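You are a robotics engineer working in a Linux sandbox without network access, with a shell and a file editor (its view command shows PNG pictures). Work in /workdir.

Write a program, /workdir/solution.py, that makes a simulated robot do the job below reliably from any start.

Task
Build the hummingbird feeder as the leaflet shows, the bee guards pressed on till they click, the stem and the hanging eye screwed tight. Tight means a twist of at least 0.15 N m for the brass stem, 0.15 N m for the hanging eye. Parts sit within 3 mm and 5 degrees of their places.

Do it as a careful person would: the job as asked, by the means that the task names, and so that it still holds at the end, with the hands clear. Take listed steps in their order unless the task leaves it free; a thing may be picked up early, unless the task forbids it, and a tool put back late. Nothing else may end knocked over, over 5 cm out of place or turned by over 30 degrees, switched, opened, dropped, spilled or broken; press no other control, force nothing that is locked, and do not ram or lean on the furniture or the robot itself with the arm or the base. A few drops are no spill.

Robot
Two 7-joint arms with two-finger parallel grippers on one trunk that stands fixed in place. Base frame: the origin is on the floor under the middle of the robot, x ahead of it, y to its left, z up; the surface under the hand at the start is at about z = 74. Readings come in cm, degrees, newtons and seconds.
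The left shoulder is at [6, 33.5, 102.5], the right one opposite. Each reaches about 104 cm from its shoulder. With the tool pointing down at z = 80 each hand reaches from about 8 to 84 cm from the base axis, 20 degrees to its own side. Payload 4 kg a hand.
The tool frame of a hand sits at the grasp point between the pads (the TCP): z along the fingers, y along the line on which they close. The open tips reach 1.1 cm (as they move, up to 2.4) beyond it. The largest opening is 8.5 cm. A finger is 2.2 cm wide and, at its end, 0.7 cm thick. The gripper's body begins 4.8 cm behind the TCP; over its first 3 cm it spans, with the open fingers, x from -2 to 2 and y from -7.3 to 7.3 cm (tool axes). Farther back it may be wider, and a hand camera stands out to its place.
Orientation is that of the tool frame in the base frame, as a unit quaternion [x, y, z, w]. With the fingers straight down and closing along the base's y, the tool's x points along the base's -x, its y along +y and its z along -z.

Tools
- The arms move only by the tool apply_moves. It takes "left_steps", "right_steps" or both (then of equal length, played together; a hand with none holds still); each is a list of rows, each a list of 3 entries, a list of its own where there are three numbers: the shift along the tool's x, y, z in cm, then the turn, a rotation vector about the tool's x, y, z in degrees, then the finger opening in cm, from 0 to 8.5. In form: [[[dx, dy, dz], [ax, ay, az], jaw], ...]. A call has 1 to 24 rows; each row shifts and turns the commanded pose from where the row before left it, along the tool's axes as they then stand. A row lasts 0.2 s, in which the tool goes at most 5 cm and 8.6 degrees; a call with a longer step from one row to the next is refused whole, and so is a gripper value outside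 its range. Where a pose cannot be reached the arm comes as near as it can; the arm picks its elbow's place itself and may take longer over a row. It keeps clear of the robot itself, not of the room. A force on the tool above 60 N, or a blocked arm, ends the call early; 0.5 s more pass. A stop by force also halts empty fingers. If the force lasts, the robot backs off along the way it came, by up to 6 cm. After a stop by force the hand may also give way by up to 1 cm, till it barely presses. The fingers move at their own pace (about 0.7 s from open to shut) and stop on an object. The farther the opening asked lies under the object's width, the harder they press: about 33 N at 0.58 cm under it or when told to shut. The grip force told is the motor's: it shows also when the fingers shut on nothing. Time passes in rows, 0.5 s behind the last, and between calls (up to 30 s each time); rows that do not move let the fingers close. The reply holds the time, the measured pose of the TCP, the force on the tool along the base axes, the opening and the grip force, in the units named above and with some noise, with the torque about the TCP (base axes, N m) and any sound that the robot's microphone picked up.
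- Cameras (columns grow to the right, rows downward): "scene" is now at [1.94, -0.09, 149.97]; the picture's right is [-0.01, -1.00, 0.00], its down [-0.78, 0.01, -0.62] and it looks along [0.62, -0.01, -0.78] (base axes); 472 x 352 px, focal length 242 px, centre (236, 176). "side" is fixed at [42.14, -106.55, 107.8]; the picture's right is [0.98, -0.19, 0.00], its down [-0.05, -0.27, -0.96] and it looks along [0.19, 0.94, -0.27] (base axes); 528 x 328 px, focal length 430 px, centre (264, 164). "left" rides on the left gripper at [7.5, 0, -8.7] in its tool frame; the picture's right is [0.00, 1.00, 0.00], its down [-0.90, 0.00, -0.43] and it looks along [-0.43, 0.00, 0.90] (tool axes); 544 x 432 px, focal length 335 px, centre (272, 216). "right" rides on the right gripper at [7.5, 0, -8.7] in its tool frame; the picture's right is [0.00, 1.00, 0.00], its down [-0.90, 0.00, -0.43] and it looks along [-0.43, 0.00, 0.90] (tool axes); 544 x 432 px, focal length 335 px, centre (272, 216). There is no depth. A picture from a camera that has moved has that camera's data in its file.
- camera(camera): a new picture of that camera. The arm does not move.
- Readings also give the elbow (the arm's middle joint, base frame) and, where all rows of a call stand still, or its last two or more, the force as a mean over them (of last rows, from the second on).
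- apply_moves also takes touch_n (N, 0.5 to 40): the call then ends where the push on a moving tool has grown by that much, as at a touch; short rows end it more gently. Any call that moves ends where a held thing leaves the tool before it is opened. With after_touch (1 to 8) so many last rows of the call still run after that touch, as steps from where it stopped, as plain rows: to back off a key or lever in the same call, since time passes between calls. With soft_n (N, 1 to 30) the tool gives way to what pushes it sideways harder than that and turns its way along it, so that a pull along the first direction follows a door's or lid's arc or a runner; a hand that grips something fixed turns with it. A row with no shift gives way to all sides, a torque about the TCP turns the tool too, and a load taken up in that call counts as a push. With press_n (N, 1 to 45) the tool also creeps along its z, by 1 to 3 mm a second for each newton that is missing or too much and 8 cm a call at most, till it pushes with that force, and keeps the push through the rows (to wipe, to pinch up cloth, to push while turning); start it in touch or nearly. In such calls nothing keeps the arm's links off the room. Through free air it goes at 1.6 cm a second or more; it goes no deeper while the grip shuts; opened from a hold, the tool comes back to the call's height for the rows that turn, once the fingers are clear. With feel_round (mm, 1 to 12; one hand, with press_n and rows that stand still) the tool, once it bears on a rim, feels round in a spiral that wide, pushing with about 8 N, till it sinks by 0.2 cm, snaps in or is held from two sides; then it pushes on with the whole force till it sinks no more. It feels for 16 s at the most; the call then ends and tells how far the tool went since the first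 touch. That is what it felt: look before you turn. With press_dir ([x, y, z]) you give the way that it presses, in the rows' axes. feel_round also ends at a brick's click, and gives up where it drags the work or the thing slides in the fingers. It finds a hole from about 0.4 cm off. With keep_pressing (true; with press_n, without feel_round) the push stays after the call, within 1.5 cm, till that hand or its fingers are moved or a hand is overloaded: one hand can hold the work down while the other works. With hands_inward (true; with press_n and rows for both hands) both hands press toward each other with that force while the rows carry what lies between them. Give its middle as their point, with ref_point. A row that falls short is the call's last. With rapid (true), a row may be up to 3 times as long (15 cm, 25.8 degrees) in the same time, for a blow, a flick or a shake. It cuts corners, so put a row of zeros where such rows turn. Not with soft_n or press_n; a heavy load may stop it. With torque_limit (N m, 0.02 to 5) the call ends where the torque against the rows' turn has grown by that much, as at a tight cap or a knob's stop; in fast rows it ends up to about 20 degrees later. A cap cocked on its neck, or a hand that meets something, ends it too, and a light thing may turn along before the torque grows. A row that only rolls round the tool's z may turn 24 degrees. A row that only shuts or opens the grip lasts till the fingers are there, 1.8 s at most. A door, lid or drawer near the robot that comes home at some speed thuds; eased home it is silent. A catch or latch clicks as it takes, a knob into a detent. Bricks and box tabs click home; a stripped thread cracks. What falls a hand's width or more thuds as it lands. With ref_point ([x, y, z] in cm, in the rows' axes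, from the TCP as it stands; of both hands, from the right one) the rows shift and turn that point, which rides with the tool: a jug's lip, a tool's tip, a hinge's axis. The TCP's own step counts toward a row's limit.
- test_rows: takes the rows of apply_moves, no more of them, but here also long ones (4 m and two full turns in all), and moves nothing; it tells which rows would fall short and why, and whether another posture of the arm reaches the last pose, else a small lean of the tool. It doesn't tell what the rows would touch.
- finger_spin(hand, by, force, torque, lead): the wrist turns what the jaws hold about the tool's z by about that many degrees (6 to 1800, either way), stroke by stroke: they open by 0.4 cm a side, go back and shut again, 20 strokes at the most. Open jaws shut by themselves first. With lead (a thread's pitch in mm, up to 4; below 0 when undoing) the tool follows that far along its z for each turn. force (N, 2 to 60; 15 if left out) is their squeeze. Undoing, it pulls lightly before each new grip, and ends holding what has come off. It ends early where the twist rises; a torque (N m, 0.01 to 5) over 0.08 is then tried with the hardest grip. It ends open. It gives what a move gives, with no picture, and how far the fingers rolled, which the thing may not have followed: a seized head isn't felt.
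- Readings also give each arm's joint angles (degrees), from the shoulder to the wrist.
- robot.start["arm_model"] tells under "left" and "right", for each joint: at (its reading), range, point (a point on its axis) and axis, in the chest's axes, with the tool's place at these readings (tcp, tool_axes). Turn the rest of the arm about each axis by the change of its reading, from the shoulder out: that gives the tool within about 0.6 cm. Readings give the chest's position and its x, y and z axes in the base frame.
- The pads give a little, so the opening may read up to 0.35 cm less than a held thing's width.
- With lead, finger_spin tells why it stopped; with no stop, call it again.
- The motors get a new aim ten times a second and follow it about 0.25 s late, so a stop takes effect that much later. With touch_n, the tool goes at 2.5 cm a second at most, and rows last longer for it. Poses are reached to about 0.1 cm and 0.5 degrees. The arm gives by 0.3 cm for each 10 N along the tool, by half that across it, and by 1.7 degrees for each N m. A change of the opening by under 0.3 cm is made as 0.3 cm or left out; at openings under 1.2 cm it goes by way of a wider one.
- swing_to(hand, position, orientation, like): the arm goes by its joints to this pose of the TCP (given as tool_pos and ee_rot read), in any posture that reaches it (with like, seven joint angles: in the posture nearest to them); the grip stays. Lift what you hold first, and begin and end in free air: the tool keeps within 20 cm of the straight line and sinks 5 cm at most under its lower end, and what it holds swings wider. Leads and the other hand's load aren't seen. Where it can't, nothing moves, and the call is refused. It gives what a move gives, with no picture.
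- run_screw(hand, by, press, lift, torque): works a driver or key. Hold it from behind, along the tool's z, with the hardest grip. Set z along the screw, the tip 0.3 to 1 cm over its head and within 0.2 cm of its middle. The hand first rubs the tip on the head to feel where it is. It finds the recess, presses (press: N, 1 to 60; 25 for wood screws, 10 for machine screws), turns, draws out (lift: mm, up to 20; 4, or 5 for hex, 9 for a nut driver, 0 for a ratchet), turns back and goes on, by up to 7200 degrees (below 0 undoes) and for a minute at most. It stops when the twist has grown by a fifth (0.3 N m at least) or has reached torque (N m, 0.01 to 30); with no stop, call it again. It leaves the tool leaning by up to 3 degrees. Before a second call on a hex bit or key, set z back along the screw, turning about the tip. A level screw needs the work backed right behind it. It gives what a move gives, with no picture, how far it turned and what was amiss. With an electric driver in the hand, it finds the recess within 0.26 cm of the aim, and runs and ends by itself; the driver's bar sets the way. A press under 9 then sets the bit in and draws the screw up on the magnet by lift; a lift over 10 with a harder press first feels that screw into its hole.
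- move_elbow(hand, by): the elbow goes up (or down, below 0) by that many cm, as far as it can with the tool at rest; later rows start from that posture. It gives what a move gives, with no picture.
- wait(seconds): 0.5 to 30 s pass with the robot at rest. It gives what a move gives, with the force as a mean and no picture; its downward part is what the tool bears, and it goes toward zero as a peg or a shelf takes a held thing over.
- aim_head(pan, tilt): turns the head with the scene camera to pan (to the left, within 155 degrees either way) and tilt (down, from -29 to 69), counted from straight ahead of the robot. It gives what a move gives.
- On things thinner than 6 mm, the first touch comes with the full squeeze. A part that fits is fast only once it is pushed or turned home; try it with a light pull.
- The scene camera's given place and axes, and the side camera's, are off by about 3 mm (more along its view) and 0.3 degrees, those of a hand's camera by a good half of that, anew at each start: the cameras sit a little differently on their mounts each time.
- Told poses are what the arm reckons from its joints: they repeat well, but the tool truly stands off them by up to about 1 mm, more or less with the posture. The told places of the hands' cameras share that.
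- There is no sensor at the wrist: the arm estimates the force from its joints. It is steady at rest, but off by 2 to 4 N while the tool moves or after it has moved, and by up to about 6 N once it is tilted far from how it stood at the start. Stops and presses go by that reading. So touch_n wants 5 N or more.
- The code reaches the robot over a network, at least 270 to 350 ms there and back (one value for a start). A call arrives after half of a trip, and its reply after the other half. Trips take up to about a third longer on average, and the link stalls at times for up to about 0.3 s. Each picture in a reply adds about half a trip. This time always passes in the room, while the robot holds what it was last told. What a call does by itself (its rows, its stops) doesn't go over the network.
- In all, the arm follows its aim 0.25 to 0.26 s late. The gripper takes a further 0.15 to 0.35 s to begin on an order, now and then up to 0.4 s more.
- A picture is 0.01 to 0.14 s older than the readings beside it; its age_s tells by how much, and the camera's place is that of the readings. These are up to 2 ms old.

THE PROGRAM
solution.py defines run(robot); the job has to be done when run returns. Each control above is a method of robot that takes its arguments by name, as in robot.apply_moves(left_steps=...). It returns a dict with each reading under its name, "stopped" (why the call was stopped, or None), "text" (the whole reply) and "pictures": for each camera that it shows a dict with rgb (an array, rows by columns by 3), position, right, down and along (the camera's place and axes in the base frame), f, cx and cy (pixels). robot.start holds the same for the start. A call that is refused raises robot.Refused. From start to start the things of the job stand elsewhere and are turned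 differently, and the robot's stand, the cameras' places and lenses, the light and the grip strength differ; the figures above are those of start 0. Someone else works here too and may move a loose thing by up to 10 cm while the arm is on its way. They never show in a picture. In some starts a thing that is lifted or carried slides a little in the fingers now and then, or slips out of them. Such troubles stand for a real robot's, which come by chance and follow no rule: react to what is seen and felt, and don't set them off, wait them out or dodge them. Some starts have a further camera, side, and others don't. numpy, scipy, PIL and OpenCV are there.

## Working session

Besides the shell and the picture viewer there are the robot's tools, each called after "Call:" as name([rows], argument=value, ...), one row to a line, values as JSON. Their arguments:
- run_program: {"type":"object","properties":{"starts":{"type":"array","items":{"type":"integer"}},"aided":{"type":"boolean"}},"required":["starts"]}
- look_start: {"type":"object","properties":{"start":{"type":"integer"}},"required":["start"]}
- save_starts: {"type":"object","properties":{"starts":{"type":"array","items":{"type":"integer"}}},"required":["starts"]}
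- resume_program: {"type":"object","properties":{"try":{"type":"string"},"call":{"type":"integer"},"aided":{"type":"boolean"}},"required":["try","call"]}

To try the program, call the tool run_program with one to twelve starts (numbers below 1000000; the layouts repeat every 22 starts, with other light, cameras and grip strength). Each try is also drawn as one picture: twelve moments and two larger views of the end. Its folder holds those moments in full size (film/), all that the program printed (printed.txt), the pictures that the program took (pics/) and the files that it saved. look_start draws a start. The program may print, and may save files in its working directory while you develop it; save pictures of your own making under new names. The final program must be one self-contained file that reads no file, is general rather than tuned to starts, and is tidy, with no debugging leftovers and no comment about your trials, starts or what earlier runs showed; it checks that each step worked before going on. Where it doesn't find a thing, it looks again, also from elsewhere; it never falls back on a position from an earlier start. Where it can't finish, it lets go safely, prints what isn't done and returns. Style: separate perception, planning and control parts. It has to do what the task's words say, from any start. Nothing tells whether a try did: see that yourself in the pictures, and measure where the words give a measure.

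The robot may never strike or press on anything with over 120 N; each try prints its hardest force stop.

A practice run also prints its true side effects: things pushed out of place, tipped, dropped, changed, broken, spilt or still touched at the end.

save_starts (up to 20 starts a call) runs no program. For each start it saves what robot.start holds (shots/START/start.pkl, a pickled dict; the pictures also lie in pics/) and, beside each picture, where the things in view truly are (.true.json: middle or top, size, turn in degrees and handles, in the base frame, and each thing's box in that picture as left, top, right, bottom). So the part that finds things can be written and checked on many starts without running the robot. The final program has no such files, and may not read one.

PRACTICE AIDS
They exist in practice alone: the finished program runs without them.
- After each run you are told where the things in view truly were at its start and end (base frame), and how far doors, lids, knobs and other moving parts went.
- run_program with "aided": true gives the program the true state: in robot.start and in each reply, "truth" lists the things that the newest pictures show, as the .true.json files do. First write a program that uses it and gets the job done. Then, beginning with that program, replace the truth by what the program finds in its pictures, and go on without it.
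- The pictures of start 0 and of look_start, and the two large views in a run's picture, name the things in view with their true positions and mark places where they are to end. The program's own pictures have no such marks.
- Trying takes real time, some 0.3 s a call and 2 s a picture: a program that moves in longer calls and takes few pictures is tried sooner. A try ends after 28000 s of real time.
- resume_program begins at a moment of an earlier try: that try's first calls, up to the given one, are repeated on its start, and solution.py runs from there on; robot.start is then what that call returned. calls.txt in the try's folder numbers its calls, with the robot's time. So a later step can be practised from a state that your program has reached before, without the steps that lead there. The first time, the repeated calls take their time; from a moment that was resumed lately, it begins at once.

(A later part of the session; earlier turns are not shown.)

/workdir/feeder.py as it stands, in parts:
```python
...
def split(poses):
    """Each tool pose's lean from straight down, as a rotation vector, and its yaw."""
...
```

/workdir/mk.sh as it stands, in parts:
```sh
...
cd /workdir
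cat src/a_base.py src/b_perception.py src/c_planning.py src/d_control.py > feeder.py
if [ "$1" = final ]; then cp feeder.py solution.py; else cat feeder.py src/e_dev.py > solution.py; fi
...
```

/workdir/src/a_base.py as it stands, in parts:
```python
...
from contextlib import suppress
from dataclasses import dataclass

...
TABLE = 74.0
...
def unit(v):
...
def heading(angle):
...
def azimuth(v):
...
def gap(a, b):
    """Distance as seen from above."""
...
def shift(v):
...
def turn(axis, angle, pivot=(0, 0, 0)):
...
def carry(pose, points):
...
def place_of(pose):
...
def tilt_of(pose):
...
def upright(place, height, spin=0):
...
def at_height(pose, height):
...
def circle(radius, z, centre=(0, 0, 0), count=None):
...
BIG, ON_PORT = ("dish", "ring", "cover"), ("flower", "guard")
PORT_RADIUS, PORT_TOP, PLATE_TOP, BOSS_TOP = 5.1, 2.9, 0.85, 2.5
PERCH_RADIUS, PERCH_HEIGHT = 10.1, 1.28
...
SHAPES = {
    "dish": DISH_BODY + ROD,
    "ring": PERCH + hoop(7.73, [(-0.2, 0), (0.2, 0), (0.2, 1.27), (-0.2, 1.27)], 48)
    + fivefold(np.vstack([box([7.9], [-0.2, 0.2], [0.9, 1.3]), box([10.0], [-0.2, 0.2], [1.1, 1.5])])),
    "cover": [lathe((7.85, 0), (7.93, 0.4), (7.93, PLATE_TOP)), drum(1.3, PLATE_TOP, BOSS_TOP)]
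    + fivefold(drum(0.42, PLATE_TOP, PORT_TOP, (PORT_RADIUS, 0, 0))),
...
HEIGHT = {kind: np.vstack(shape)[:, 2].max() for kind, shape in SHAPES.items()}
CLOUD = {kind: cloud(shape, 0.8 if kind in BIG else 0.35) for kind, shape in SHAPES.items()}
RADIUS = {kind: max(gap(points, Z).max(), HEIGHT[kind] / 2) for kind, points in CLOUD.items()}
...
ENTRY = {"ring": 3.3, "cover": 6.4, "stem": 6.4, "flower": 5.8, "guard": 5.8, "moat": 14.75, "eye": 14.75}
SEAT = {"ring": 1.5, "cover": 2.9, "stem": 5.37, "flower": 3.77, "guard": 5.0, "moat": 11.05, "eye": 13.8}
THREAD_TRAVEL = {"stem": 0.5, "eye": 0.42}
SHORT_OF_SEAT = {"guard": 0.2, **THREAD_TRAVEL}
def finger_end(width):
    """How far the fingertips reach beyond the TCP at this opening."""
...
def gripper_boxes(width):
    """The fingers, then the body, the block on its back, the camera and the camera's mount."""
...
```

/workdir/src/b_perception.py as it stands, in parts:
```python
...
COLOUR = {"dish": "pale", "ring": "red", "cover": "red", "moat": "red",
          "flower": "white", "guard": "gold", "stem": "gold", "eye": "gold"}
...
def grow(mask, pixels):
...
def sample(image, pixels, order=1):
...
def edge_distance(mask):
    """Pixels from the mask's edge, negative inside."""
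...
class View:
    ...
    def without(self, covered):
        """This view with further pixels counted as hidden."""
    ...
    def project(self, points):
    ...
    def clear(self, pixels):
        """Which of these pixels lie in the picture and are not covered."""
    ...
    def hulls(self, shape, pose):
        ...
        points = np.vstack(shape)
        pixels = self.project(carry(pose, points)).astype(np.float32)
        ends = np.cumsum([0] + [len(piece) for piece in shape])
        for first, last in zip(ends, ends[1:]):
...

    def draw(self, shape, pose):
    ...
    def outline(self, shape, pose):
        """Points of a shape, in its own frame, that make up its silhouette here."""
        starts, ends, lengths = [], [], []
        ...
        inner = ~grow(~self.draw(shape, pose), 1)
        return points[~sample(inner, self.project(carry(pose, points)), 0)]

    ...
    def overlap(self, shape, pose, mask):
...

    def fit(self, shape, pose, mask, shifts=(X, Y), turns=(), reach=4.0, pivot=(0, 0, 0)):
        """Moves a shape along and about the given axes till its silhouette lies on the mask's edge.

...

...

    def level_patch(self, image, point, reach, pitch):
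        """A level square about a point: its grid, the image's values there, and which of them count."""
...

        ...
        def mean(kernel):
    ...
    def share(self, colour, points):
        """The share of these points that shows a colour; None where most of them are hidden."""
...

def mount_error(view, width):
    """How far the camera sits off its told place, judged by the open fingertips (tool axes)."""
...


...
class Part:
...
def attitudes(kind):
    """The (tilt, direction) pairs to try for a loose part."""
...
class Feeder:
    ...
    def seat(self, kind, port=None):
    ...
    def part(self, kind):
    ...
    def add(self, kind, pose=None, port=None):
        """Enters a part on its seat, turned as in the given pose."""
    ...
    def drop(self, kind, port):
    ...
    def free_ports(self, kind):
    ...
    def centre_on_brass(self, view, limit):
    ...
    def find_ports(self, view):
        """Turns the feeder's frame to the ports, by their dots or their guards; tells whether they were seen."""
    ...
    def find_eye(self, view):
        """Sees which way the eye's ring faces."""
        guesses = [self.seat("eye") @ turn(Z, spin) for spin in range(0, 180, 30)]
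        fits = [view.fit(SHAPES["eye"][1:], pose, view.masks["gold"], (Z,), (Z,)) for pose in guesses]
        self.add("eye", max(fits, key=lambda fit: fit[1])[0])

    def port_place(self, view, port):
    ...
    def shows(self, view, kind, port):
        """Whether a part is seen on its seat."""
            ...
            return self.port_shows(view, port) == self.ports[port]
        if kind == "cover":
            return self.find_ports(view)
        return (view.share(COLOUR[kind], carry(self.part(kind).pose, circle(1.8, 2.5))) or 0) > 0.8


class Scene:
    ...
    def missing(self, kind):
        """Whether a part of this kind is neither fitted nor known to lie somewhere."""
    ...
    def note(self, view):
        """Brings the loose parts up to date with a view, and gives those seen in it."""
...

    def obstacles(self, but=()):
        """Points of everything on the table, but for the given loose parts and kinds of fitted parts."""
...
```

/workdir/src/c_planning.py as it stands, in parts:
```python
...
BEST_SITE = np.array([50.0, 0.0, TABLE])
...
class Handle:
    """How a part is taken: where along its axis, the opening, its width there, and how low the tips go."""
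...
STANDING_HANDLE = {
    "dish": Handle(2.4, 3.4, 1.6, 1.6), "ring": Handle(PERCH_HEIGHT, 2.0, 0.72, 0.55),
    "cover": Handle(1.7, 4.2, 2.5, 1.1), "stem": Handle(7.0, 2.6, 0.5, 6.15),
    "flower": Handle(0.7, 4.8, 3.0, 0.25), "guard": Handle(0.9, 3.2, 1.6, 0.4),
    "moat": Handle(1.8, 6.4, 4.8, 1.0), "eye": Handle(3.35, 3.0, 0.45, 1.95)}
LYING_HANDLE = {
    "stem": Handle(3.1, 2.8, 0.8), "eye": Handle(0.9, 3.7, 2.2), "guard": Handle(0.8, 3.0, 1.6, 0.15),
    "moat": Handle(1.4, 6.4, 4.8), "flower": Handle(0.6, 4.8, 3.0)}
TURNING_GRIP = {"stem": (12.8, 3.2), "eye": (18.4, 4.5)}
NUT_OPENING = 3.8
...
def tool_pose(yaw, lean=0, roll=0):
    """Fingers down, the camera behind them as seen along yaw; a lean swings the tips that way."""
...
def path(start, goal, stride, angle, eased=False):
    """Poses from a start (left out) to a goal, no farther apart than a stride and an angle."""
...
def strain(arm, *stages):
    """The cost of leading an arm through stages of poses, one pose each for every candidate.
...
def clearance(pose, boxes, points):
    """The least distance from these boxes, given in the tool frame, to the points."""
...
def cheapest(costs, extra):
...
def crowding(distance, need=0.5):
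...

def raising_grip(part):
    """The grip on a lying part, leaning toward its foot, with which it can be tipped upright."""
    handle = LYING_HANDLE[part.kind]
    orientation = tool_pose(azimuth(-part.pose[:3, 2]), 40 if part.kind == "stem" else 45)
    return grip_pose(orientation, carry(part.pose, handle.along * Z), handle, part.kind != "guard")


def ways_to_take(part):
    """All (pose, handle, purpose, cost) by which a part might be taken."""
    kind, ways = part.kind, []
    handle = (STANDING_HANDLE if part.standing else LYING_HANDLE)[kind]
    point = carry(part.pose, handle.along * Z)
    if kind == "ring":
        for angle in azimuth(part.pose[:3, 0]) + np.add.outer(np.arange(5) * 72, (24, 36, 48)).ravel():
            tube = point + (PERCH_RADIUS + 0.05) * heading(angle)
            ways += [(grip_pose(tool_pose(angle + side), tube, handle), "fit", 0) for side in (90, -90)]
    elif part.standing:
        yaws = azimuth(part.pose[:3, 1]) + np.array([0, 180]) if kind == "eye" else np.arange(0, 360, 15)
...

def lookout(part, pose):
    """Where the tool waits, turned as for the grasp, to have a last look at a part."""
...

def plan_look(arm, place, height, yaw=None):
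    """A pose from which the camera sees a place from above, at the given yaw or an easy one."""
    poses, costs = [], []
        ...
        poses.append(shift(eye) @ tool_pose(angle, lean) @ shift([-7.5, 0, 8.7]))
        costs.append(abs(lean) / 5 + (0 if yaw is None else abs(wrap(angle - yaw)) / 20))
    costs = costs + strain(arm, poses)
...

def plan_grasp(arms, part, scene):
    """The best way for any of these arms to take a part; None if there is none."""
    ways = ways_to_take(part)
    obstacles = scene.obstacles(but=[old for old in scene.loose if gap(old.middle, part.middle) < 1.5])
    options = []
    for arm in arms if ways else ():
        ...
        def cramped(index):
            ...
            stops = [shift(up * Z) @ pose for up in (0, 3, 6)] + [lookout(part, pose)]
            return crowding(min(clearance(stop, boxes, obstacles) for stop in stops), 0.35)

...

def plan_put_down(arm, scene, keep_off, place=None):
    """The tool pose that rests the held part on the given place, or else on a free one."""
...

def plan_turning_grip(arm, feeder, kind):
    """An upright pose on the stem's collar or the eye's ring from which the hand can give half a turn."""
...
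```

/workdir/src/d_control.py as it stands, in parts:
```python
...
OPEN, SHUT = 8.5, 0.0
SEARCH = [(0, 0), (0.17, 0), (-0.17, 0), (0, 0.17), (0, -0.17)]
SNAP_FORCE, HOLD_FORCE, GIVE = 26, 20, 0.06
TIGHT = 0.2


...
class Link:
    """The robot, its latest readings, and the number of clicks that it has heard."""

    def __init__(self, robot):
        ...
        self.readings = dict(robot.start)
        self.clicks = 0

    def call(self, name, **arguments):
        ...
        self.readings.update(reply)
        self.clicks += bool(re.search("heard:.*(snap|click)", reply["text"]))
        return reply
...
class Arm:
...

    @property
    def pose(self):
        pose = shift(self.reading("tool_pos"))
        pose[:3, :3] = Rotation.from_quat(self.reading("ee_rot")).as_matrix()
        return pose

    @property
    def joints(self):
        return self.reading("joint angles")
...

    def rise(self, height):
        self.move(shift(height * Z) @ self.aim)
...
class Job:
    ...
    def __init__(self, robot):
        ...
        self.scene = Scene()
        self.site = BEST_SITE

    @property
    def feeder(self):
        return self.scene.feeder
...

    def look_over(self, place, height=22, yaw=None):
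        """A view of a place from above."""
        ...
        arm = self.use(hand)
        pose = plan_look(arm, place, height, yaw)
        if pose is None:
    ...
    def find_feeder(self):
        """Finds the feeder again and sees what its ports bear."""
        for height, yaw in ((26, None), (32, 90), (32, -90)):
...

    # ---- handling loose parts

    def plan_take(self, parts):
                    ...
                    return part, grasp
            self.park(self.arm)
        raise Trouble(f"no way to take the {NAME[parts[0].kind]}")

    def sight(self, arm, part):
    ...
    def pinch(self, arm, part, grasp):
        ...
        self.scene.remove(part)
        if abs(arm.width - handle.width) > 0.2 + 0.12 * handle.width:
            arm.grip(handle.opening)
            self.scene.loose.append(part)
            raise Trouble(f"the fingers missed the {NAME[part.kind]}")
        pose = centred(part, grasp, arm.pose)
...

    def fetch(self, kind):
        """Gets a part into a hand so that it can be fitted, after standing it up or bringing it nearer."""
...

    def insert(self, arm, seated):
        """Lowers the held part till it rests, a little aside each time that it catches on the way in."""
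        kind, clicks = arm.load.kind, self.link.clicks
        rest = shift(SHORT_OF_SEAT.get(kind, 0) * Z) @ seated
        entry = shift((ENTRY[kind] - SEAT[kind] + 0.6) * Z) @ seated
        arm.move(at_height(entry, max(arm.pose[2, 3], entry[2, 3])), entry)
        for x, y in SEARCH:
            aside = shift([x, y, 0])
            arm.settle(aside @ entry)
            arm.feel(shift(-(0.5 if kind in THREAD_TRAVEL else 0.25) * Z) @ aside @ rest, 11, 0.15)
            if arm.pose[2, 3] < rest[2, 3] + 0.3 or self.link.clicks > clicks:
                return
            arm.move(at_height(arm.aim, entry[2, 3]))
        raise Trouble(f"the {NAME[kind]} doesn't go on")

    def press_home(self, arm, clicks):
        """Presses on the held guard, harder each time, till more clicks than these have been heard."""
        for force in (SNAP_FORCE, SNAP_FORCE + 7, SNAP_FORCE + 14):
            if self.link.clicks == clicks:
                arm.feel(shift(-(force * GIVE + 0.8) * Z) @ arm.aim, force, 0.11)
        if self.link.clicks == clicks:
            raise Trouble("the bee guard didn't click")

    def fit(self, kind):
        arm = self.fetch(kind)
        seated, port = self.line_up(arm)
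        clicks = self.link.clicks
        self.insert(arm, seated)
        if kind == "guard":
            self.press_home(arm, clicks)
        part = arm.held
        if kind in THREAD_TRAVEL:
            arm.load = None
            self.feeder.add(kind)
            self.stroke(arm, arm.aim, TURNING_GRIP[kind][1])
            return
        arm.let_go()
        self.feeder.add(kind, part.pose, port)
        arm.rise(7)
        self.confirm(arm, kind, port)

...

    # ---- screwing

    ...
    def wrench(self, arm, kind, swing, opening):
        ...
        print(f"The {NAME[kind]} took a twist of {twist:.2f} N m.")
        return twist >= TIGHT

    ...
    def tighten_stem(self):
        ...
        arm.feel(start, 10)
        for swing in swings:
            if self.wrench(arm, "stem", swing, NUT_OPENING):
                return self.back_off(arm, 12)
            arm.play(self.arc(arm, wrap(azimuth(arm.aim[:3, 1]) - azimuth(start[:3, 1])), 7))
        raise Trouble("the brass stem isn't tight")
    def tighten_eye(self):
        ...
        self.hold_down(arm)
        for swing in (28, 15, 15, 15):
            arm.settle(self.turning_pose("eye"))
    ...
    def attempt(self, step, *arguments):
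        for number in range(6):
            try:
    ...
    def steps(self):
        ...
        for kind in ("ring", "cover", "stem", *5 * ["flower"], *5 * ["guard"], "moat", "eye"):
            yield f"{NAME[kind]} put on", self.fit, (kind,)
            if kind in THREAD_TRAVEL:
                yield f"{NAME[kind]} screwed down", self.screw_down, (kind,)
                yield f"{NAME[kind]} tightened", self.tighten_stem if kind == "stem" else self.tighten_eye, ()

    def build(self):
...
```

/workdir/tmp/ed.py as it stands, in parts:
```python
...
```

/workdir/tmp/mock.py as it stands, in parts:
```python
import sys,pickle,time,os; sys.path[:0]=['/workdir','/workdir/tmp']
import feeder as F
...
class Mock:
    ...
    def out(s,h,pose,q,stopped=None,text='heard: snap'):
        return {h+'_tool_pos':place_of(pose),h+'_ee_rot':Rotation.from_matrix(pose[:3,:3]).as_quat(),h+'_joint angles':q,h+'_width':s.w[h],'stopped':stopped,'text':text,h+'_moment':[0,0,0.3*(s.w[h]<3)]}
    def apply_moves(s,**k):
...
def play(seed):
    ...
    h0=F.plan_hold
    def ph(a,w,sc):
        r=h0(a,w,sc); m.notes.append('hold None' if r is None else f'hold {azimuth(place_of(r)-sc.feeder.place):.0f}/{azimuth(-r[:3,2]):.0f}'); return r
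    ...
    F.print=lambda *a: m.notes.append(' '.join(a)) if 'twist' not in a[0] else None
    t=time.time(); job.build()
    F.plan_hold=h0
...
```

```bash
cd /workdir && cp -r src tmp/src_ctx5 && cat > tmp/e1.py <<'E'
import sys; sys.path[:0]=['/workdir/tmp']
from ed import edit
s=open('/workdir/src/b_perception.py').read()
a=s.index('    def fit(self, shape, pose, mask, shifts'); b=s.index('    def level_patch(')
s=s[:a]+'''    def fit(self, shape, pose, mask, *freedom, **options):
        return fit_shape([(self, mask)], shape, pose, *freedom, **options)

'''+s[b:]
s=s.replace('''def mount_error(view, width):''','''def fit_shape(sights, shape, pose, shifts=(X, Y), turns=(), reach=4.0, pivot=(0, 0, 0)):
    """Moves a shape along and about the given axes till its silhouettes lie on the edges of (view, mask) pairs.

    Returns the pose and how well the silhouettes have found edges, from 0 to 1.
    """
    views, distances = [view for view, _ in sights], [edge_distance(mask) for _, mask in sights]
    shifts = np.reshape(shifts, (-1, 3))
    still = np.zeros(len(shifts) + len(turns))

    def moved(amounts):
        result = pose
        for axis, amount in zip(turns, amounts[len(shifts):]):
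            result = turn(axis, 15 * amount, carry(pose, pivot)) @ result
        return shift(amounts[:len(shifts)] @ shifts) @ result

    def misses(amounts):
        now = moved(amounts)
        return np.concatenate([sample(distance, view.project(carry(now, points)))
                               for view, distance, points in zip(views, distances, outlines)]).astype(float)

    def slopes(amounts):
        steps = 0.02 * np.eye(len(amounts))
        return np.array([misses(amounts + step) - misses(amounts - step) for step in steps]).T / 0.04

    for scale in (reach, max(1.5, reach / 3), 0.8):
        outlines = [view.outline(shape, pose) for view in views]
        if sum(map(len, outlines)) < 8:
            return pose, 0.0
        best = least_squares(misses, still, slopes, loss="cauchy", f_scale=scale, max_nfev=15, ftol=1e-3)
        pose = moved(best.x)
    return pose, 1 - np.mean(np.minimum(abs(best.fun) / max(3, 0.25 * views[0].scale(place_of(pose))), 1))


def mount_error(view, width):''')
open('/workdir/src/b_perception.py','w').write(s)
edit('b_perception.py',[
('''        """Points of a shape, in its own frame, that make up its silhouette here."""''','''        """Points of a shape, in its own frame, that make up the uncovered part of its silhouette here."""'''),
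('''        return points[~sample(inner, self.project(carry(pose, points)), 0)]''','''        pixels = self.project(carry(pose, points))
        return points[self.clear(pixels) & ~sample(inner, pixels, 0)]'''),
('''    @property
    def standing(self):
        return tilt_of(self.pose) < 25
''','''    @property
    def bottom(self):
        return self.points[:, 2].min()

    @property
    def standing(self):
        return self.kind in BIG or tilt_of(self.pose) < 25
'''),
('''        """Sees which way the eye's ring faces."""''','''        """Sees which way the eye's ring faces; tells whether it was seen."""'''),
('''        self.add("eye", max(fits, key=lambda fit: fit[1])[0])
''','''        pose, quality = max(fits, key=lambda fit: fit[1])
        self.add("eye", pose)
        return quality > 0.45
'''),
('''        if kind == "cover":
            return self.find_ports(view)
        return (view.share(COLOUR[kind], carry(self.part(kind).pose, circle(1.8, 2.5))) or 0) > 0.8
''','''        if kind == "moat":
            return (view.share("red", carry(self.seat("moat"), circle(0.65, 0.1))) or 0) > 0.75
        if kind == "stem":
            return self.centre_on_brass(view, 0.6)
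        return self.find_ports(view) if kind == "cover" else self.find_eye(view)
'''),
('''    def obstacles(self, but=()):''','''    def relief(self, view, colour):
        """For each pixel, the top of the known piece that covers it, and whether that piece may show the colour."""
        parts = self.feeder.parts() + [part for part in self.loose if gap(part.middle, self.feeder.place) < 28]
        pieces = [(carry(part.pose, piece), COLOUR[part.kind]) for part in parts for piece in part.shape]
        tops, alike = np.zeros(view.size), np.zeros(view.size, bool)
        for piece, own in sorted(pieces, key=lambda pair: pair[0][:, 2].max()):
            covered = view.draw([piece], np.eye(4))
            tops[covered] = piece[:, 2].max()
            alike[covered] = own in (colour, "gold") or own == "pale" and colour != "red"
        return tops, grow(alike, 3)

    def obstacles(self, but=()):'''),
])
open('/workdir/src/b_perception.py','a').write('''

def carve(views, masks, reliefs, place):
    """The largest lump of space about the feeder that shows in two of the masks and is not seen to be empty."""
    across, up = np.arange(-19, 19, 0.3), np.arange(0.3, 18, 0.3)
    cells = place + np.stack(np.meshgrid(across, across, up, indexing="ij"), -1).astype(np.float32)
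    votes, empty = np.zeros(cells.shape[:3], int), np.zeros(cells.shape[:3], bool)
    for view, mask, (tops, alike) in zip(views, masks, reliefs):
        pixels = view.project(cells)
        exposed = view.clear(pixels) & ~sample(alike, pixels, 0) & (sample(tops, pixels, 0) < cells[..., 2])
        shown = sample(grow(mask, 2), pixels, 0)
        votes += exposed & shown
        empty |= exposed & ~shown
    labels, count = ndimage.label((votes >= 2) & ~empty)
    weights = ndimage.sum_labels(np.maximum(votes - 1.7, 0), labels, np.arange(count + 1)) * (np.arange(count + 1) > 0)
    return cells[labels == weights.argmax()] if weights.max() > 30 else None


def find_stray(scene, views, kind):
    """A part that has come down on or beside the feeder, by views from several sides; None if there is none."""
    shape, core = SHAPES[kind], CLOUD[kind].mean(axis=0)
    reliefs = [scene.relief(view, COLOUR[kind]) for view in views]
    masks = [ndimage.binary_opening(view.masks[COLOUR[kind]] & ~alike & ~view.hidden)
             for view, (_, alike) in zip(views, reliefs)]
    lump = carve(views, masks, reliefs, scene.feeder.place)
    if lump is None:
        return None
    centre = lump.mean(axis=0)
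    sights = [(view.without(grow(alike | (tops > centre[2] + 0.3), 2)), mask & grow(view.draw([lump], np.eye(4)), 4))
              for view, mask, (tops, alike) in zip(views, masks, reliefs)]

    def agreement(pose):
        return np.mean([view.overlap(shape, pose, mask) for view, mask in sights])

    poses = [shift(centre) @ turn(Z, direction) @ turn(Y, tilt) @ shift(-core) for tilt, direction in attitudes(kind)]
    poses = poses[:1] + sorted(poses[1:], key=agreement)[-3:]
    fits = [fit_shape(sights, shape, pose, (X, Y, Z), (X, Y, Z), 3 * RADIUS[kind], core) for pose in poses]
    pose, quality = max(fits, key=lambda fit: fit[1] + agreement(fit[0]))
    stray = Part(kind, pose, quality)
    on_cover = "cover" in scene.feeder.fitted and gap(stray.points, scene.feeder.place).max() < 8.5
    support = TABLE + on_cover * (SEAT["cover"] + PLATE_TOP)
    if stray.bottom < support + 0.5:
        stray.pose = shift((support - stray.bottom) * Z) @ pose
    return stray if quality > 0.35 else None
''')

edit('a_base.py',[('from dataclasses import dataclass','from dataclasses import dataclass, replace')])
edit('c_planning.py',[
('"eye": Handle(0.9, 3.7, 2.2)','"eye": Handle(0.45, 3.7, 2.2)'),
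('''def raising_grip(part):
    """The grip on a lying part, leaning toward its foot, with which it can be tipped upright."""
    handle = LYING_HANDLE[part.kind]
''','''def handle_of(part):
    """How a part is taken as it lies, with the fingertips kept above what it rests on."""
    handle = (STANDING_HANDLE if part.standing else LYING_HANDLE)[part.kind]
    return replace(handle, floor=handle.floor + max(0, part.bottom - TABLE))


def raising_grip(part):
    """The grip on a lying part, leaning toward its foot, with which it can be tipped upright."""
    handle = handle_of(part)
'''),
('''    kind, ways = part.kind, []
    handle = (STANDING_HANDLE if part.standing else LYING_HANDLE)[kind]
    point = carry(part.pose, handle.along * Z)
    if kind == "ring":
        for angle in azimuth(part.pose[:3, 0]) + np.add.outer(np.arange(5) * 72, (24, 36, 48)).ravel():
            tube = point + (PERCH_RADIUS + 0.05) * heading(angle)
            ways += [(grip_pose(tool_pose(angle + side), tube, handle), "fit", 0) for side in (90, -90)]
''','''    kind, handle, ways = part.kind, handle_of(part), []
    point = carry(part.pose, handle.along * Z)
    if kind == "ring":
        for angle in np.add.outer(np.arange(5) * 72, (24, 36, 48)).ravel():
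            out = part.pose[:3, :3] @ ((PERCH_RADIUS + 0.05) * heading(angle))
            ways += [(grip_pose(tool_pose(azimuth(out) + side), point + out, handle), "fit", 0) for side in (90, -90)]
'''),
('''def lookout(part, pose):''','''def ways_to_rescue(part):
    """Ways to pick a part from among others: also with the fingers less open, less deep or off its middle."""
    return [(shift(higher * Z) @ pose @ shift(aside * X), replace(handle, opening=handle.opening - narrower), "rescue",
             cost % 12 + 3 * narrower + 6 * higher + 3 * abs(aside))
            for pose, handle, purpose, cost in ways_to_take(part) if purpose != "raise"
            for narrower, higher, aside in itertools.product((0, 0.8), (0, 0.4), (0, 0.5, -0.5))]


def lookout(part, pose):'''),
('''def plan_look(arm, place, height, yaw=None):
    """A pose from which the camera sees a place from above, at the given yaw or an easy one."""''','''def plan_look(arm, place, height, yaw, slant):
    """A pose from which the camera sees a place from above with about this lean, at the given yaw or an easy one."""'''),
('costs.append(abs(lean) / 5 + (0 if yaw','costs.append(abs(lean - slant) / 5 + (0 if yaw'),
('''def plan_grasp(arms, part, scene):
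    """The best way for any of these arms to take a part; None if there is none."""
    ways = ways_to_take(part)
    obstacles = scene.obstacles(but=[old for old in scene.loose if gap(old.middle, part.middle) < 1.5])
''','''def plan_grasp(arms, part, scene, hemmed_in=False):
    """The best way for any of these arms to take a part; None if there is none."""
    ways = ways_to_rescue(part) if hemmed_in else ways_to_take(part)
    obstacles = scene.obstacles(but=[old for old in scene.loose if gap(old.middle, part.middle) < 1.5])
    obstacles = obstacles[obstacles[:, 2] > part.bottom + 0.1]
'''),
('''for stop in stops), 0.35)''','''for stop in stops), 0.1 if hemmed_in else 0.35)'''),
('''def plan_put_down(arm, scene, keep_off, place=None):''','''def plan_push(arms, scene, part):
    """A hand, the pose in which its open fingers come up to the perch, and the push that frees a part beside it."""
    feeder, options = scene.feeder, []
    obstacles, loose = np.vstack([scene.obstacles(), part.points]), [old for old in scene.loose if old is not part]
    for yaw in azimuth(feeder.place - part.middle) + np.arange(-75, 76, 15):
        pushes = np.arange(3, 16)[:, None] * heading(yaw)
        push = next((push for push in pushes if gap(part.points, feeder.place + push).min() > 13.5), pushes[-1])
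        start = upright(feeder.place - 11.9 * heading(yaw), TABLE + 3.2) @ tool_pose(yaw)
        site = feeder.place + push
        cost = (np.linalg.norm(push) + (gap(site, BEST_SITE) / 4) ** 2
                + sum(max(0, 12.3 - gap(old.points, site).min()) * 3 for old in loose)
                + crowding(min(clearance(shift(up * Z) @ start, gripper_boxes(8.5), obstacles) for up in (0, 3, 6)), 0.3))
        options += [(cost + strain(arm, [shift(8 * Z) @ start], [start], [shift(push) @ start])[0], arm.hand, start, push)
                    for arm in arms]
    cost, *plan = min(options, key=lambda option: option[0])
    return plan if np.isfinite(cost) else None


def plan_put_down(arm, scene, keep_off, place=None):'''),
('''def plan_turning_grip(arm, feeder, kind):''','''def plan_press(arm, scene, port):
    """The pose in which the shut fingertips rest on a guard that is home."""
    top = carry(scene.feeder.seat("guard", port), HEIGHT["guard"] * Z)
    ways = list(itertools.product(range(0, 360, 15), (0, 10, -10)))
    poses = [shift(top) @ tool_pose(yaw, lean) @ shift(-finger_end(0) * Z) for yaw, lean in ways]
    costs = strain(arm, [shift(4 * Z) @ pose for pose in poses], poses) + [abs(lean) / 2 for _, lean in ways]
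    obstacles = scene.feeder.part("stem").points
    index, _ = cheapest(costs, lambda i: crowding(
        min(clearance(shift(up * Z) @ poses[i], gripper_boxes(0), obstacles) for up in (0, 3, 6)), 0.8))
    return None if index is None else poses[index]


def plan_turning_grip(arm, feeder, kind):'''),
])

edit('d_control.py',[
('''SEARCH = [(0, 0), (0.17, 0), (-0.17, 0), (0, 0.17), (0, -0.17)]
SNAP_FORCE, HOLD_FORCE, GIVE = 26, 20, 0.06
TIGHT = 0.2
''','''SNAP_FORCES, HOLD_FORCE, GIVE = (26, 36), 20, 0.06
TIGHT = {"stem": 0.2, "eye": 0.3}
'''),
('''and the number of clicks that it has heard."""''','''and whether it has heard a click."""'''),
('''        self.clicks = 0
''','''        self.clicked = False
'''),
('''        self.clicks += bool(''','''        self.clicked |= bool('''),
('''    def rise(self, height):''','''    def feel_round(self):
        """Slides round in a small spiral under a downward push, till the load sinks onto what it rests on."""
        self.play([self.aim] * 2, press_n=10, feel_round=4, press_dir=(-self.aim[2, :3]).tolist())
        self.aim = self.pose

    def rise(self, height):'''),
('''        self.site = BEST_SITE

''','''        self.site = BEST_SITE
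        self.unfinished = None

'''),
('''    def look_over(self, place, height=22, yaw=None):''','''    def look_over(self, place, height=22, yaw=None, slant=0):'''),
('''plan_look(arm, place, height, yaw)''','''plan_look(arm, place, height, yaw, slant)'''),
('''        """Finds the feeder again and sees what its ports bear."""''','''        """Finds the feeder again; gives the view of it."""'''),
('''    # ---- handling loose parts
''','''    def look_round(self):
        """Slanting views of the feeder from four sides, shifted so that they agree on its place."""
        views, places = [], []
        for yaw in (90, 180, -90, 0):
            views.append(self.look_over(self.feeder.place, 19, yaw, 15))
            self.feeder.follow(views[-1])
            places.append(self.feeder.place.copy())
        middle = np.median(places, axis=0)
        self.feeder.pose = shift(middle - self.feeder.place) @ self.feeder.pose
        for view, place in zip(views, places):
            view.eye += (middle - place) * (gap(middle, place) < 0.6)
        return views

    # ---- handling loose parts
'''),
('''            self.park(self.arm)
        raise Trouble(f"no way to take''','''            self.park(self.arm)
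        self.rescue(parts[0])
        raise Trouble(f"no way to take'''),
('''        if abs(arm.width - handle.width) > 0.2 + 0.12 * handle.width:
            arm.grip(handle.opening)
            self.scene.loose.append(part)
''','''        if abs(arm.width - handle.width) > (0.5 * handle.width if grasp.purpose == "rescue" else 0.2 + 0.12 * handle.width):
            arm.grip(handle.opening)
'''),
('''    def fetch(self, kind):''','''    def rescue(self, part):
        """Brings a part that is hemmed in onto the open table, or else pushes the feeder away from it."""
        grasp = plan_grasp(self.arms.values(), part, self.scene, hemmed_in=True)
        if grasp:
            arm = self.use(grasp.hand)
            self.pinch(arm, part, grasp)
            self.put_down(arm)
        elif self.feeder and self.feeder.count("ring") and gap(part.points, self.feeder.place).min() < 13.5:
            self.push_feeder(part)

    def push_feeder(self, part):
        plan = plan_push(self.arms.values(), self.scene, part) if part.bottom < TABLE + 1.5 else None
        if plan is None:
            raise Trouble(f"the {NAME[part.kind]} can't be got at")
        hand, start, push = plan
        arm = self.use(hand)
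        self.travel(arm, shift(4 * Z) @ start, OPEN)
        if arm.feel(start, 8)["stopped"]:
            raise Trouble("the fingers met something beside the perch")
        arm.feel(shift(push + 1.3 * unit(push)) @ start, 15)
        self.feeder.pose = shift(place_of(arm.pose) - place_of(start) - 1.3 * unit(push)) @ self.feeder.pose
        self.feeder.pose = at_height(self.feeder.pose, TABLE)
        back = shift(-unit(push)) @ arm.aim
        arm.move(back, shift(6 * Z) @ back)
        self.find_feeder()
        self.scene.note(self.look_over(part.middle))

    def retrieve(self, kind):
        """Looks for a lost part on and beside the feeder: on its seat it is entered, from elsewhere it is rescued."""
        views = self.look_round()
        for port in self.feeder.free_ports(kind):
            self.feeder.add(kind, port=port)
            if sum(self.feeder.shows(view, kind, port) for view in views) >= 3:
                self.unfinished = kind, port
                return
            self.feeder.drop(kind, port)
        stray = find_stray(self.scene, views, kind)
        if stray:
            self.rescue(stray)

    def fetch(self, kind):'''),
])
s=open('/workdir/src/d_control.py').read()
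a=s.index('    def insert(self, arm, seated):'); b=s.index('    # ---- screwing')
s=s[:a]+'''    def insert(self, arm, seated):
        """Lowers the held part till it rests; where it catches on the way in, it is felt into place."""
        kind = arm.load.kind
        rest = shift(SHORT_OF_SEAT.get(kind, 0) * Z) @ seated
        entry = shift((ENTRY[kind] - SEAT[kind] + 0.6) * Z) @ seated
        arm.move(at_height(entry, max(arm.pose[2, 3], entry[2, 3])), entry)
        for _ in range(2):
            arm.settle(entry)
            arm.feel(shift(-(0.5 if kind in THREAD_TRAVEL else 0.25) * Z) @ rest, 11, 0.15)
            if arm.pose[2, 3] > rest[2, 3] + 0.3:
                arm.feel_round()
            if arm.pose[2, 3] < rest[2, 3] + 0.3:
                return
            arm.move(at_height(arm.aim, entry[2, 3]))
        raise Trouble(f"the {NAME[kind]} doesn't go on")

    def put_on(self, kind):
        arm = self.fetch(kind)
        seated, port = self.line_up(arm)
        self.insert(arm, seated)
        self.feeder.add(kind, arm.held.pose, port)
        self.unfinished = kind, port
        if kind in THREAD_TRAVEL:
            arm.load = None
            self.stroke(arm, arm.aim, TURNING_GRIP[kind][1])
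        else:
            arm.let_go()
            arm.rise(7)
            self.confirm(kind, port)

    def confirm(self, kind, port):
        """Checks in a picture, and if need be in more, that a part is on its seat."""
        for yaw in (0, 90, -90) if kind in BIG else (None, 90, -90):
            view = self.arm.look() if yaw is None else self.look_over(self.feeder.place, 22, yaw or None)
            if self.feeder.shows(view, kind, port):
                return
        self.feeder.drop(kind, port)
        self.unfinished = None
        raise Trouble(f"the {NAME[kind]} isn't seen on its place")

    def press_home(self, port):
        """Presses a guard down with the shut fingertips, harder each time, till it has clicked."""
        arm = self.arm
        pose = plan_press(arm, self.scene, port)
        if pose is None:
            raise Trouble("no way to press the bee guard")
        self.travel(arm, shift(1.2 * Z) @ pose, SHUT)
        arm.settle(shift(1.2 * Z) @ pose)
        for force in SNAP_FORCES:
            arm.feel(shift(-(force * GIVE + 0.6) * Z) @ pose, force, 0.11)
            if self.link.clicked:
                break
        home = self.link.clicked or abs(arm.pose[2, 3] - pose[2, 3]) < 0.1
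        self.link.clicked = False
        arm.rise(4)
        if not home:
            raise Trouble("the bee guard didn't click")

    def install(self, kind):
        """Puts a part on and makes it fast; after trouble it goes on from where the part is found."""
        if self.unfinished:
            self.confirm(*self.unfinished)
        elif self.scene.missing(kind):
            self.retrieve(kind)
        if not self.unfinished:
            self.put_on(kind)
        if kind == "guard":
            self.press_home(self.unfinished[1])
        elif kind in THREAD_TRAVEL:
            self.screw_down(kind)
            {"stem": self.tighten_stem, "eye": self.tighten_eye}[kind]()
        self.unfinished = None

'''+s[b:]
open('/workdir/src/d_control.py','w').write(s)
edit('d_control.py',[
('return twist >= TIGHT','return twist >= TIGHT[kind]'),
('''        for swing in swings:
            if self.wrench(arm, "stem", swing, NUT_OPENING):
                return self.back_off(arm, 12)
''','''        verdicts = []
        for swing in swings:
            verdicts.append(self.wrench(arm, "stem", swing, NUT_OPENING))
            if len(verdicts) > 1 and any(verdicts):
                return self.back_off(arm, 12)
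'''),
('for swing in (28, 15, 15, 15):','for swing in (28, 17, 17, 17, 17, 17):'),
('for number in range(6):','for number in range(8):'),
('''            yield f"{NAME[kind]} put on", self.fit, (kind,)
            if kind in THREAD_TRAVEL:
                yield f"{NAME[kind]} screwed down", self.screw_down, (kind,)
                yield f"{NAME[kind]} tightened", self.tighten_stem if kind == "stem" else self.tighten_eye, ()
''','''            way = "screwed tight" if kind in THREAD_TRAVEL else "pressed on" if kind == "guard" else "put on"
            yield f"{NAME[kind]} {way}", self.install, (kind,)
'''),
])
E
python3 tmp/e1.py && cat >> src/e_dev.py <<'E'
_trace(None, 'find_stray', lambda r, *a: 'None' if r is None else _p(r) + f' bottom {r.bottom:.2f}')
_trace(None, 'plan_push', lambda r, *a: 'None' if r is None else f'{r[0]} {_t(r[1])} {r[2]}')
# practice only: let go of parts on purpose, or aim beside the seat, to exercise the recoveries
_DROP, _AIM_OFF = 0.33, 0.25
_RNG = []; _ARMED = []; _DONE = {}
def _rng():
    if not _RNG: _RNG.append(np.random.RandomState(int(abs(_JOB[0].link.robot.start['left_tool_pos'][0] * 1000 + _JOB[0].link.robot.start['pictures']['left']['rgb'].sum())) % 2**31))
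    return _RNG[0]
_line_up0, _play0 = Job.line_up, Arm.play
def _line_up(self, arm):
    key = (arm.load.kind, self.feeder.count(arm.load.kind))
    if key not in _DONE and _rng().rand() < _DROP: _ARMED.append(1)
    _DONE[key] = 1
    try: seated, port = _line_up0(self, arm)
    finally: _ARMED.clear()
    if arm.load.kind in ON_PORT and _rng().rand() < 0.4: seated = shift(_AIM_OFF * heading(_rng().rand() * 360)) @ seated; log('      aim off')
    return seated, port
def _play(self, poses, jaws=None, **options):
    if _ARMED and self.load and not options:
        near = [i for i, p in enumerate(poses) if gap(place_of(p @ self.load.pose), _JOB[0].feeder.place) < 11 + RADIUS[self.load.kind]]
        if near:
            i = _rng().choice(near); _ARMED.clear(); load, self.load = self.load, None
            poses = list(poses[:i + 1]) + [poses[i]] * 2; j = max(0, i - 2)
            _play0(self, poses, [SHUT] * j + [load.release + 1] * (len(poses) - j)); self.grip(SHUT)
            log('      DROPPED', load.kind, 'from', place_of(poses[i] @ load.pose), 'feeder', _JOB[0].feeder.place)
            raise Trouble(f'TEST drop of the {load.kind}')
    return _play0(self, poses, jaws, **options)
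Job.line_up, Arm.play = _line_up, _play
E
sed -i 's/_trace(None, .plan_grasp., lambda r, arms, part, s:/_trace(None, "plan_grasp", lambda r, arms, part, s:/' src/e_dev.py; ./mk.sh; sed -i "s/job.build()/job.build()/; s/def ph(a,w,sc)/def ph(a,w,sc)/" tmp/mock.py; sed -i 's/0.3\*(s.w\[h\]<3)/0.35*(s.w[h]<3)/' tmp/mock.py; bash tmp/mockall.sh
```

```text
0 357 2802 25s [57. -1.] stem:raise40; hold -101/-90; flower:fit15; eye:bring0; eye:raise45; hold -60/-81; OK
1 356 2739 24s [53. -1.] stem:raise40; hold -101/-90; guard:fit15; guard:fit8; eye:bring0; eye:raise45; hold -58/-69; OK
2 357 2783 25s [62.1 -1.2] stem:bring0; stem:raise40; hold -101/-90; guard:fit15; guard:fit15; guard:fit8; guard:fit15; eye:bring0; eye:raise45; hold -60/-81; OK
3 346 2752 24s [46. -3.] cover:fit15; stem:raise40; hold -101/-90; flower:fit8; guard:fit8; moat:fit15; eye:raise45; hold -58/-69; OK; swing left
4 366 2868 21s [49.  1.] stem:raise40; hold -101/-90; flower:fit8; guard:fit15; guard:fit15; eye:bring0; eye:raise45; hold -58/-69; OK; swing left
5 362 2746 17s [50.  5.] cover:fit8; stem:raise40; hold -101/-90; guard:fit15; eye:raise45; hold -58/-69; OK
6 347 2740 12s [45.9  5.1] stem:bring0; stem:raise40; hold -101/-90; guard:fit15; moat:fit15; eye:raise45; hold -58/-69; OK; swing left
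7 378 2930 12s [46.  5.] stem:bring19; stem:raise40; hold -101/-90; flower:fit8; flower:fit8; flower:fit15; guard:fit8; moat:fit15; eye:bring0; eye:raise45; hold -58/-69; OK; swing left
8 354 2779 13s [49.5 -0.9] stem:bring40; stem:raise40; hold -101/-90; flower:fit15; flower:bring32; eye:raise45; hold -58/-69; OK; swing left
9 347 2768 14s [44.  4.] stem:raise40; dish:fit8; cover:fit8; hold -101/-90; guard:fit8; moat:fit15; eye:raise45; hold -58/-69; OK
10 372 2871 14s [48.  0.] stem:raise40; hold 112/90; flower:fit8; flower:bring24; guard:fit15; guard:bring32; eye:raise45; hold 87/87; OK; swing right
11 369 2885 33s [50. -2.] stem:bring0; stem:raise40; hold -101/-90; flower:fit8; moat:fit15; eye:bring15; eye:raise45; hold -58/-69; OK
12 366 2892 27s [49.  2.] dish:fit8; stem:raise40; hold -101/-90; flower:fit8; guard:bring24; moat:fit15; eye:raise45; hold -58/-69; OK; swing left
13 359 2854 19s [49. -2.] stem:raise40; hold -101/-90; flower:fit15; guard:bring24; guard:fit8; eye:raise45; hold -58/-69; OK
14 380 2963 23s [41.  3.] stem:bring0; stem:raise40; hold -100/-78; guard:fit15; guard:fit8; guard:bring24; eye:bring0; eye:raise45; hold -58/-69; OK
15 357 2806 20s [50.  0.] stem:bring15; stem:raise40; hold -101/-90; flower:fit8; flower:fit8; eye:raise45; hold -58/-69; OK
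16 365 2795 16s [48. -2.] stem:raise40; hold -101/-90; guard:bring24; eye:raise45; hold -58/-69; OK; swing left
17 370 2909 14s [45. -1.] added guard; stem:bring0; stem:raise40; hold -101/-90; flower:fit8; flower:bring32; guard:fit15; moat:fit8; eye:raise45; hold -58/-69; OK; swing left
18 364 2779 14s [54.  6.] stem:bring15; stem:raise40; hold -101/-90; flower:fit15; eye:raise45; hold -60/-81; OK
19 378 2919 15s [43.  6.] stem:bring0; stem:raise40; hold -101/-90; flower:fit8; moat:bring24; eye:raise45; hold -58/-69; OK
20 343 2711 12s [46. -6.] stem:bring0; stem:raise40; hold -101/-90; flower:fit8; moat:fit8; eye:raise45; hold -58/-69; OK; swing left
21 369 2859 15s [50.  0.] stem:bring0; stem:raise40; hold -101/-90; flower:fit15; flower:fit8; moat:bring32; eye:raise45; hold -58/-69; OK; swing left
```

```bash
cd /workdir && cat > tmp/a.py <<'E'
import sys,time; sys.path[:0]=['/workdir/tmp']
from rp import *
S=load('026_start4'); job=job_at('026_start4',265,S); sc=job.scene
print([(p.kind,p.middle) for p in sc.loose])
sc.loose=[p for p in sc.loose if gap(p.middle,sc.feeder.place)>14]
idx=[i for i,s in enumerate(S) if i>=69 and gap(place_of(s['tool']),sc.feeder.place)<22][:5]; print(idx,[place_of(S[i]['tool']) for i in idx])
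views=[view(S[i],S) for i in idx]
t=time.time(); p=find_stray(sc,views,'guard'); print(time.time()-t, p and (p.middle,tilt_of(p.pose),p.quality))
print([(t['name'],t['centre'],t['tilt']) for t in S[69]['truth'] if t['name']=='bee guard'])
t=time.time(); g=plan_grasp(job.arms.values(),p,sc,True); print(time.time()-t, g and (g.hand,place_of(g.pose),split(g.pose[None]),g.handle))
t=time.time(); print(plan_push(job.arms.values(),sc,p), time.time()-t)
for k in ('flower','stem','eye','moat'):
    t=time.time(); p=find_stray(sc,views,k); print(k,time.time()-t, p and (p.middle,tilt_of(p.pose),p.quality))
E
python3 tmp/a.py
```

```text
[('moat', array([49.47, 40.59, 75.4 ])), ('guard', array([ 83.33, -18.24,  74.78])), ('guard', array([ 85.02, -26.  ,  74.78])), ('dish', array([49.05,  0.94, 77.2 ])), ('guard', array([ 66.88, -32.37,  74.78])), ('eye', array([49.65, 28.88, 74.78]))]
[69, 70, 73, 74, 75] [array([45.25, -8.52, 95.98]), array([48.95,  3.33, 99.87]), array([40.06, 15.95, 97.92]), array([40.07, -2.  , 98.  ]), array([57.05, -1.96, 97.98])]
0.9052157402038574 (array([51.9 , -8.98, 74.84]), np.float64(4.363990892598665), np.float64(0.7969148166966242))
[('bee guard', [51.9, -8.9, 74.8], 180), ('bee guard', [83.4, -18.2, 74.8], 0), ('bee guard', [48.5, -3.2, 79.8], 0), ('bee guard', [85.1, -25.9, 74.8], 0), ('bee guard', [66.9, -32.2, 74.8], 0)]
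1.8857288360595703 ('right', array([52.02, -9.46, 76.84]), (array([[-0., -0.,  0.]]), array([-75.])), Handle(along=0.9, opening=3.2, width=1.6, floor=0.4))
['right', array([[ 0.33, -0.94, -0.  , 52.05],
       [-0.94, -0.33,  0.  , -9.4 ],
       [-0.  ,  0.  , -1.  , 77.2 ],
       [ 0.  ,  0.  ,  0.  ,  1.  ]]), array([-0.99,  2.83,  0.  ])] 0.24444270133972168
flower 1.0597407817840576 (array([28.43, 15.03, 86.57]), np.float64(61.73378357566737), np.float64(0.7115466007073767))
stem 1.0691981315612793 (array([51.37, -8.94, 78.68]), np.float64(171.97057897484524), np.float64(0.3711481515601204))
eye 1.138395071029663 None
moat 0.701303243637085 None
```

```bash
cd /workdir && cat > tmp/a.py <<'E'
import sys,time; sys.path[:0]=['/workdir/tmp']
from rp import *
S=load('026_start4'); ims=[]
for i,s in enumerate(S):
    if i<69: continue
    v=view(s,S); p=v.project(np.array([51.9,-8.9,74.8])).astype(int)
    if 40<p[0]<504 and 40<p[1]<392 and len(ims)<6: ims.append(cv2.resize(v.raw[p[1]-40:p[1]+40,p[0]-40:p[0]+40],None,fx=3,fy=3,interpolation=cv2.INTER_CUBIC))
S=load('026_start3')
for s in S:
    if s['tag'].endswith('sight.look'):
        v=view(s,S)
        for t in s['truth']:
            p=v.project(np.array(t['centre'])).astype(int)
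            if t['name'] in('flower','ant moat') and gap(t['centre'],place_of(s['tool']))<3 and len(ims)<12:
                r=80; ims.append(cv2.resize(v.raw[p[1]-r:p[1]+r,p[0]-r:p[0]+r],(240,240),interpolation=cv2.INTER_CUBIC))
sheet(ims,6)
E
python3 tmp/a.py
```

```text
(no output)
```

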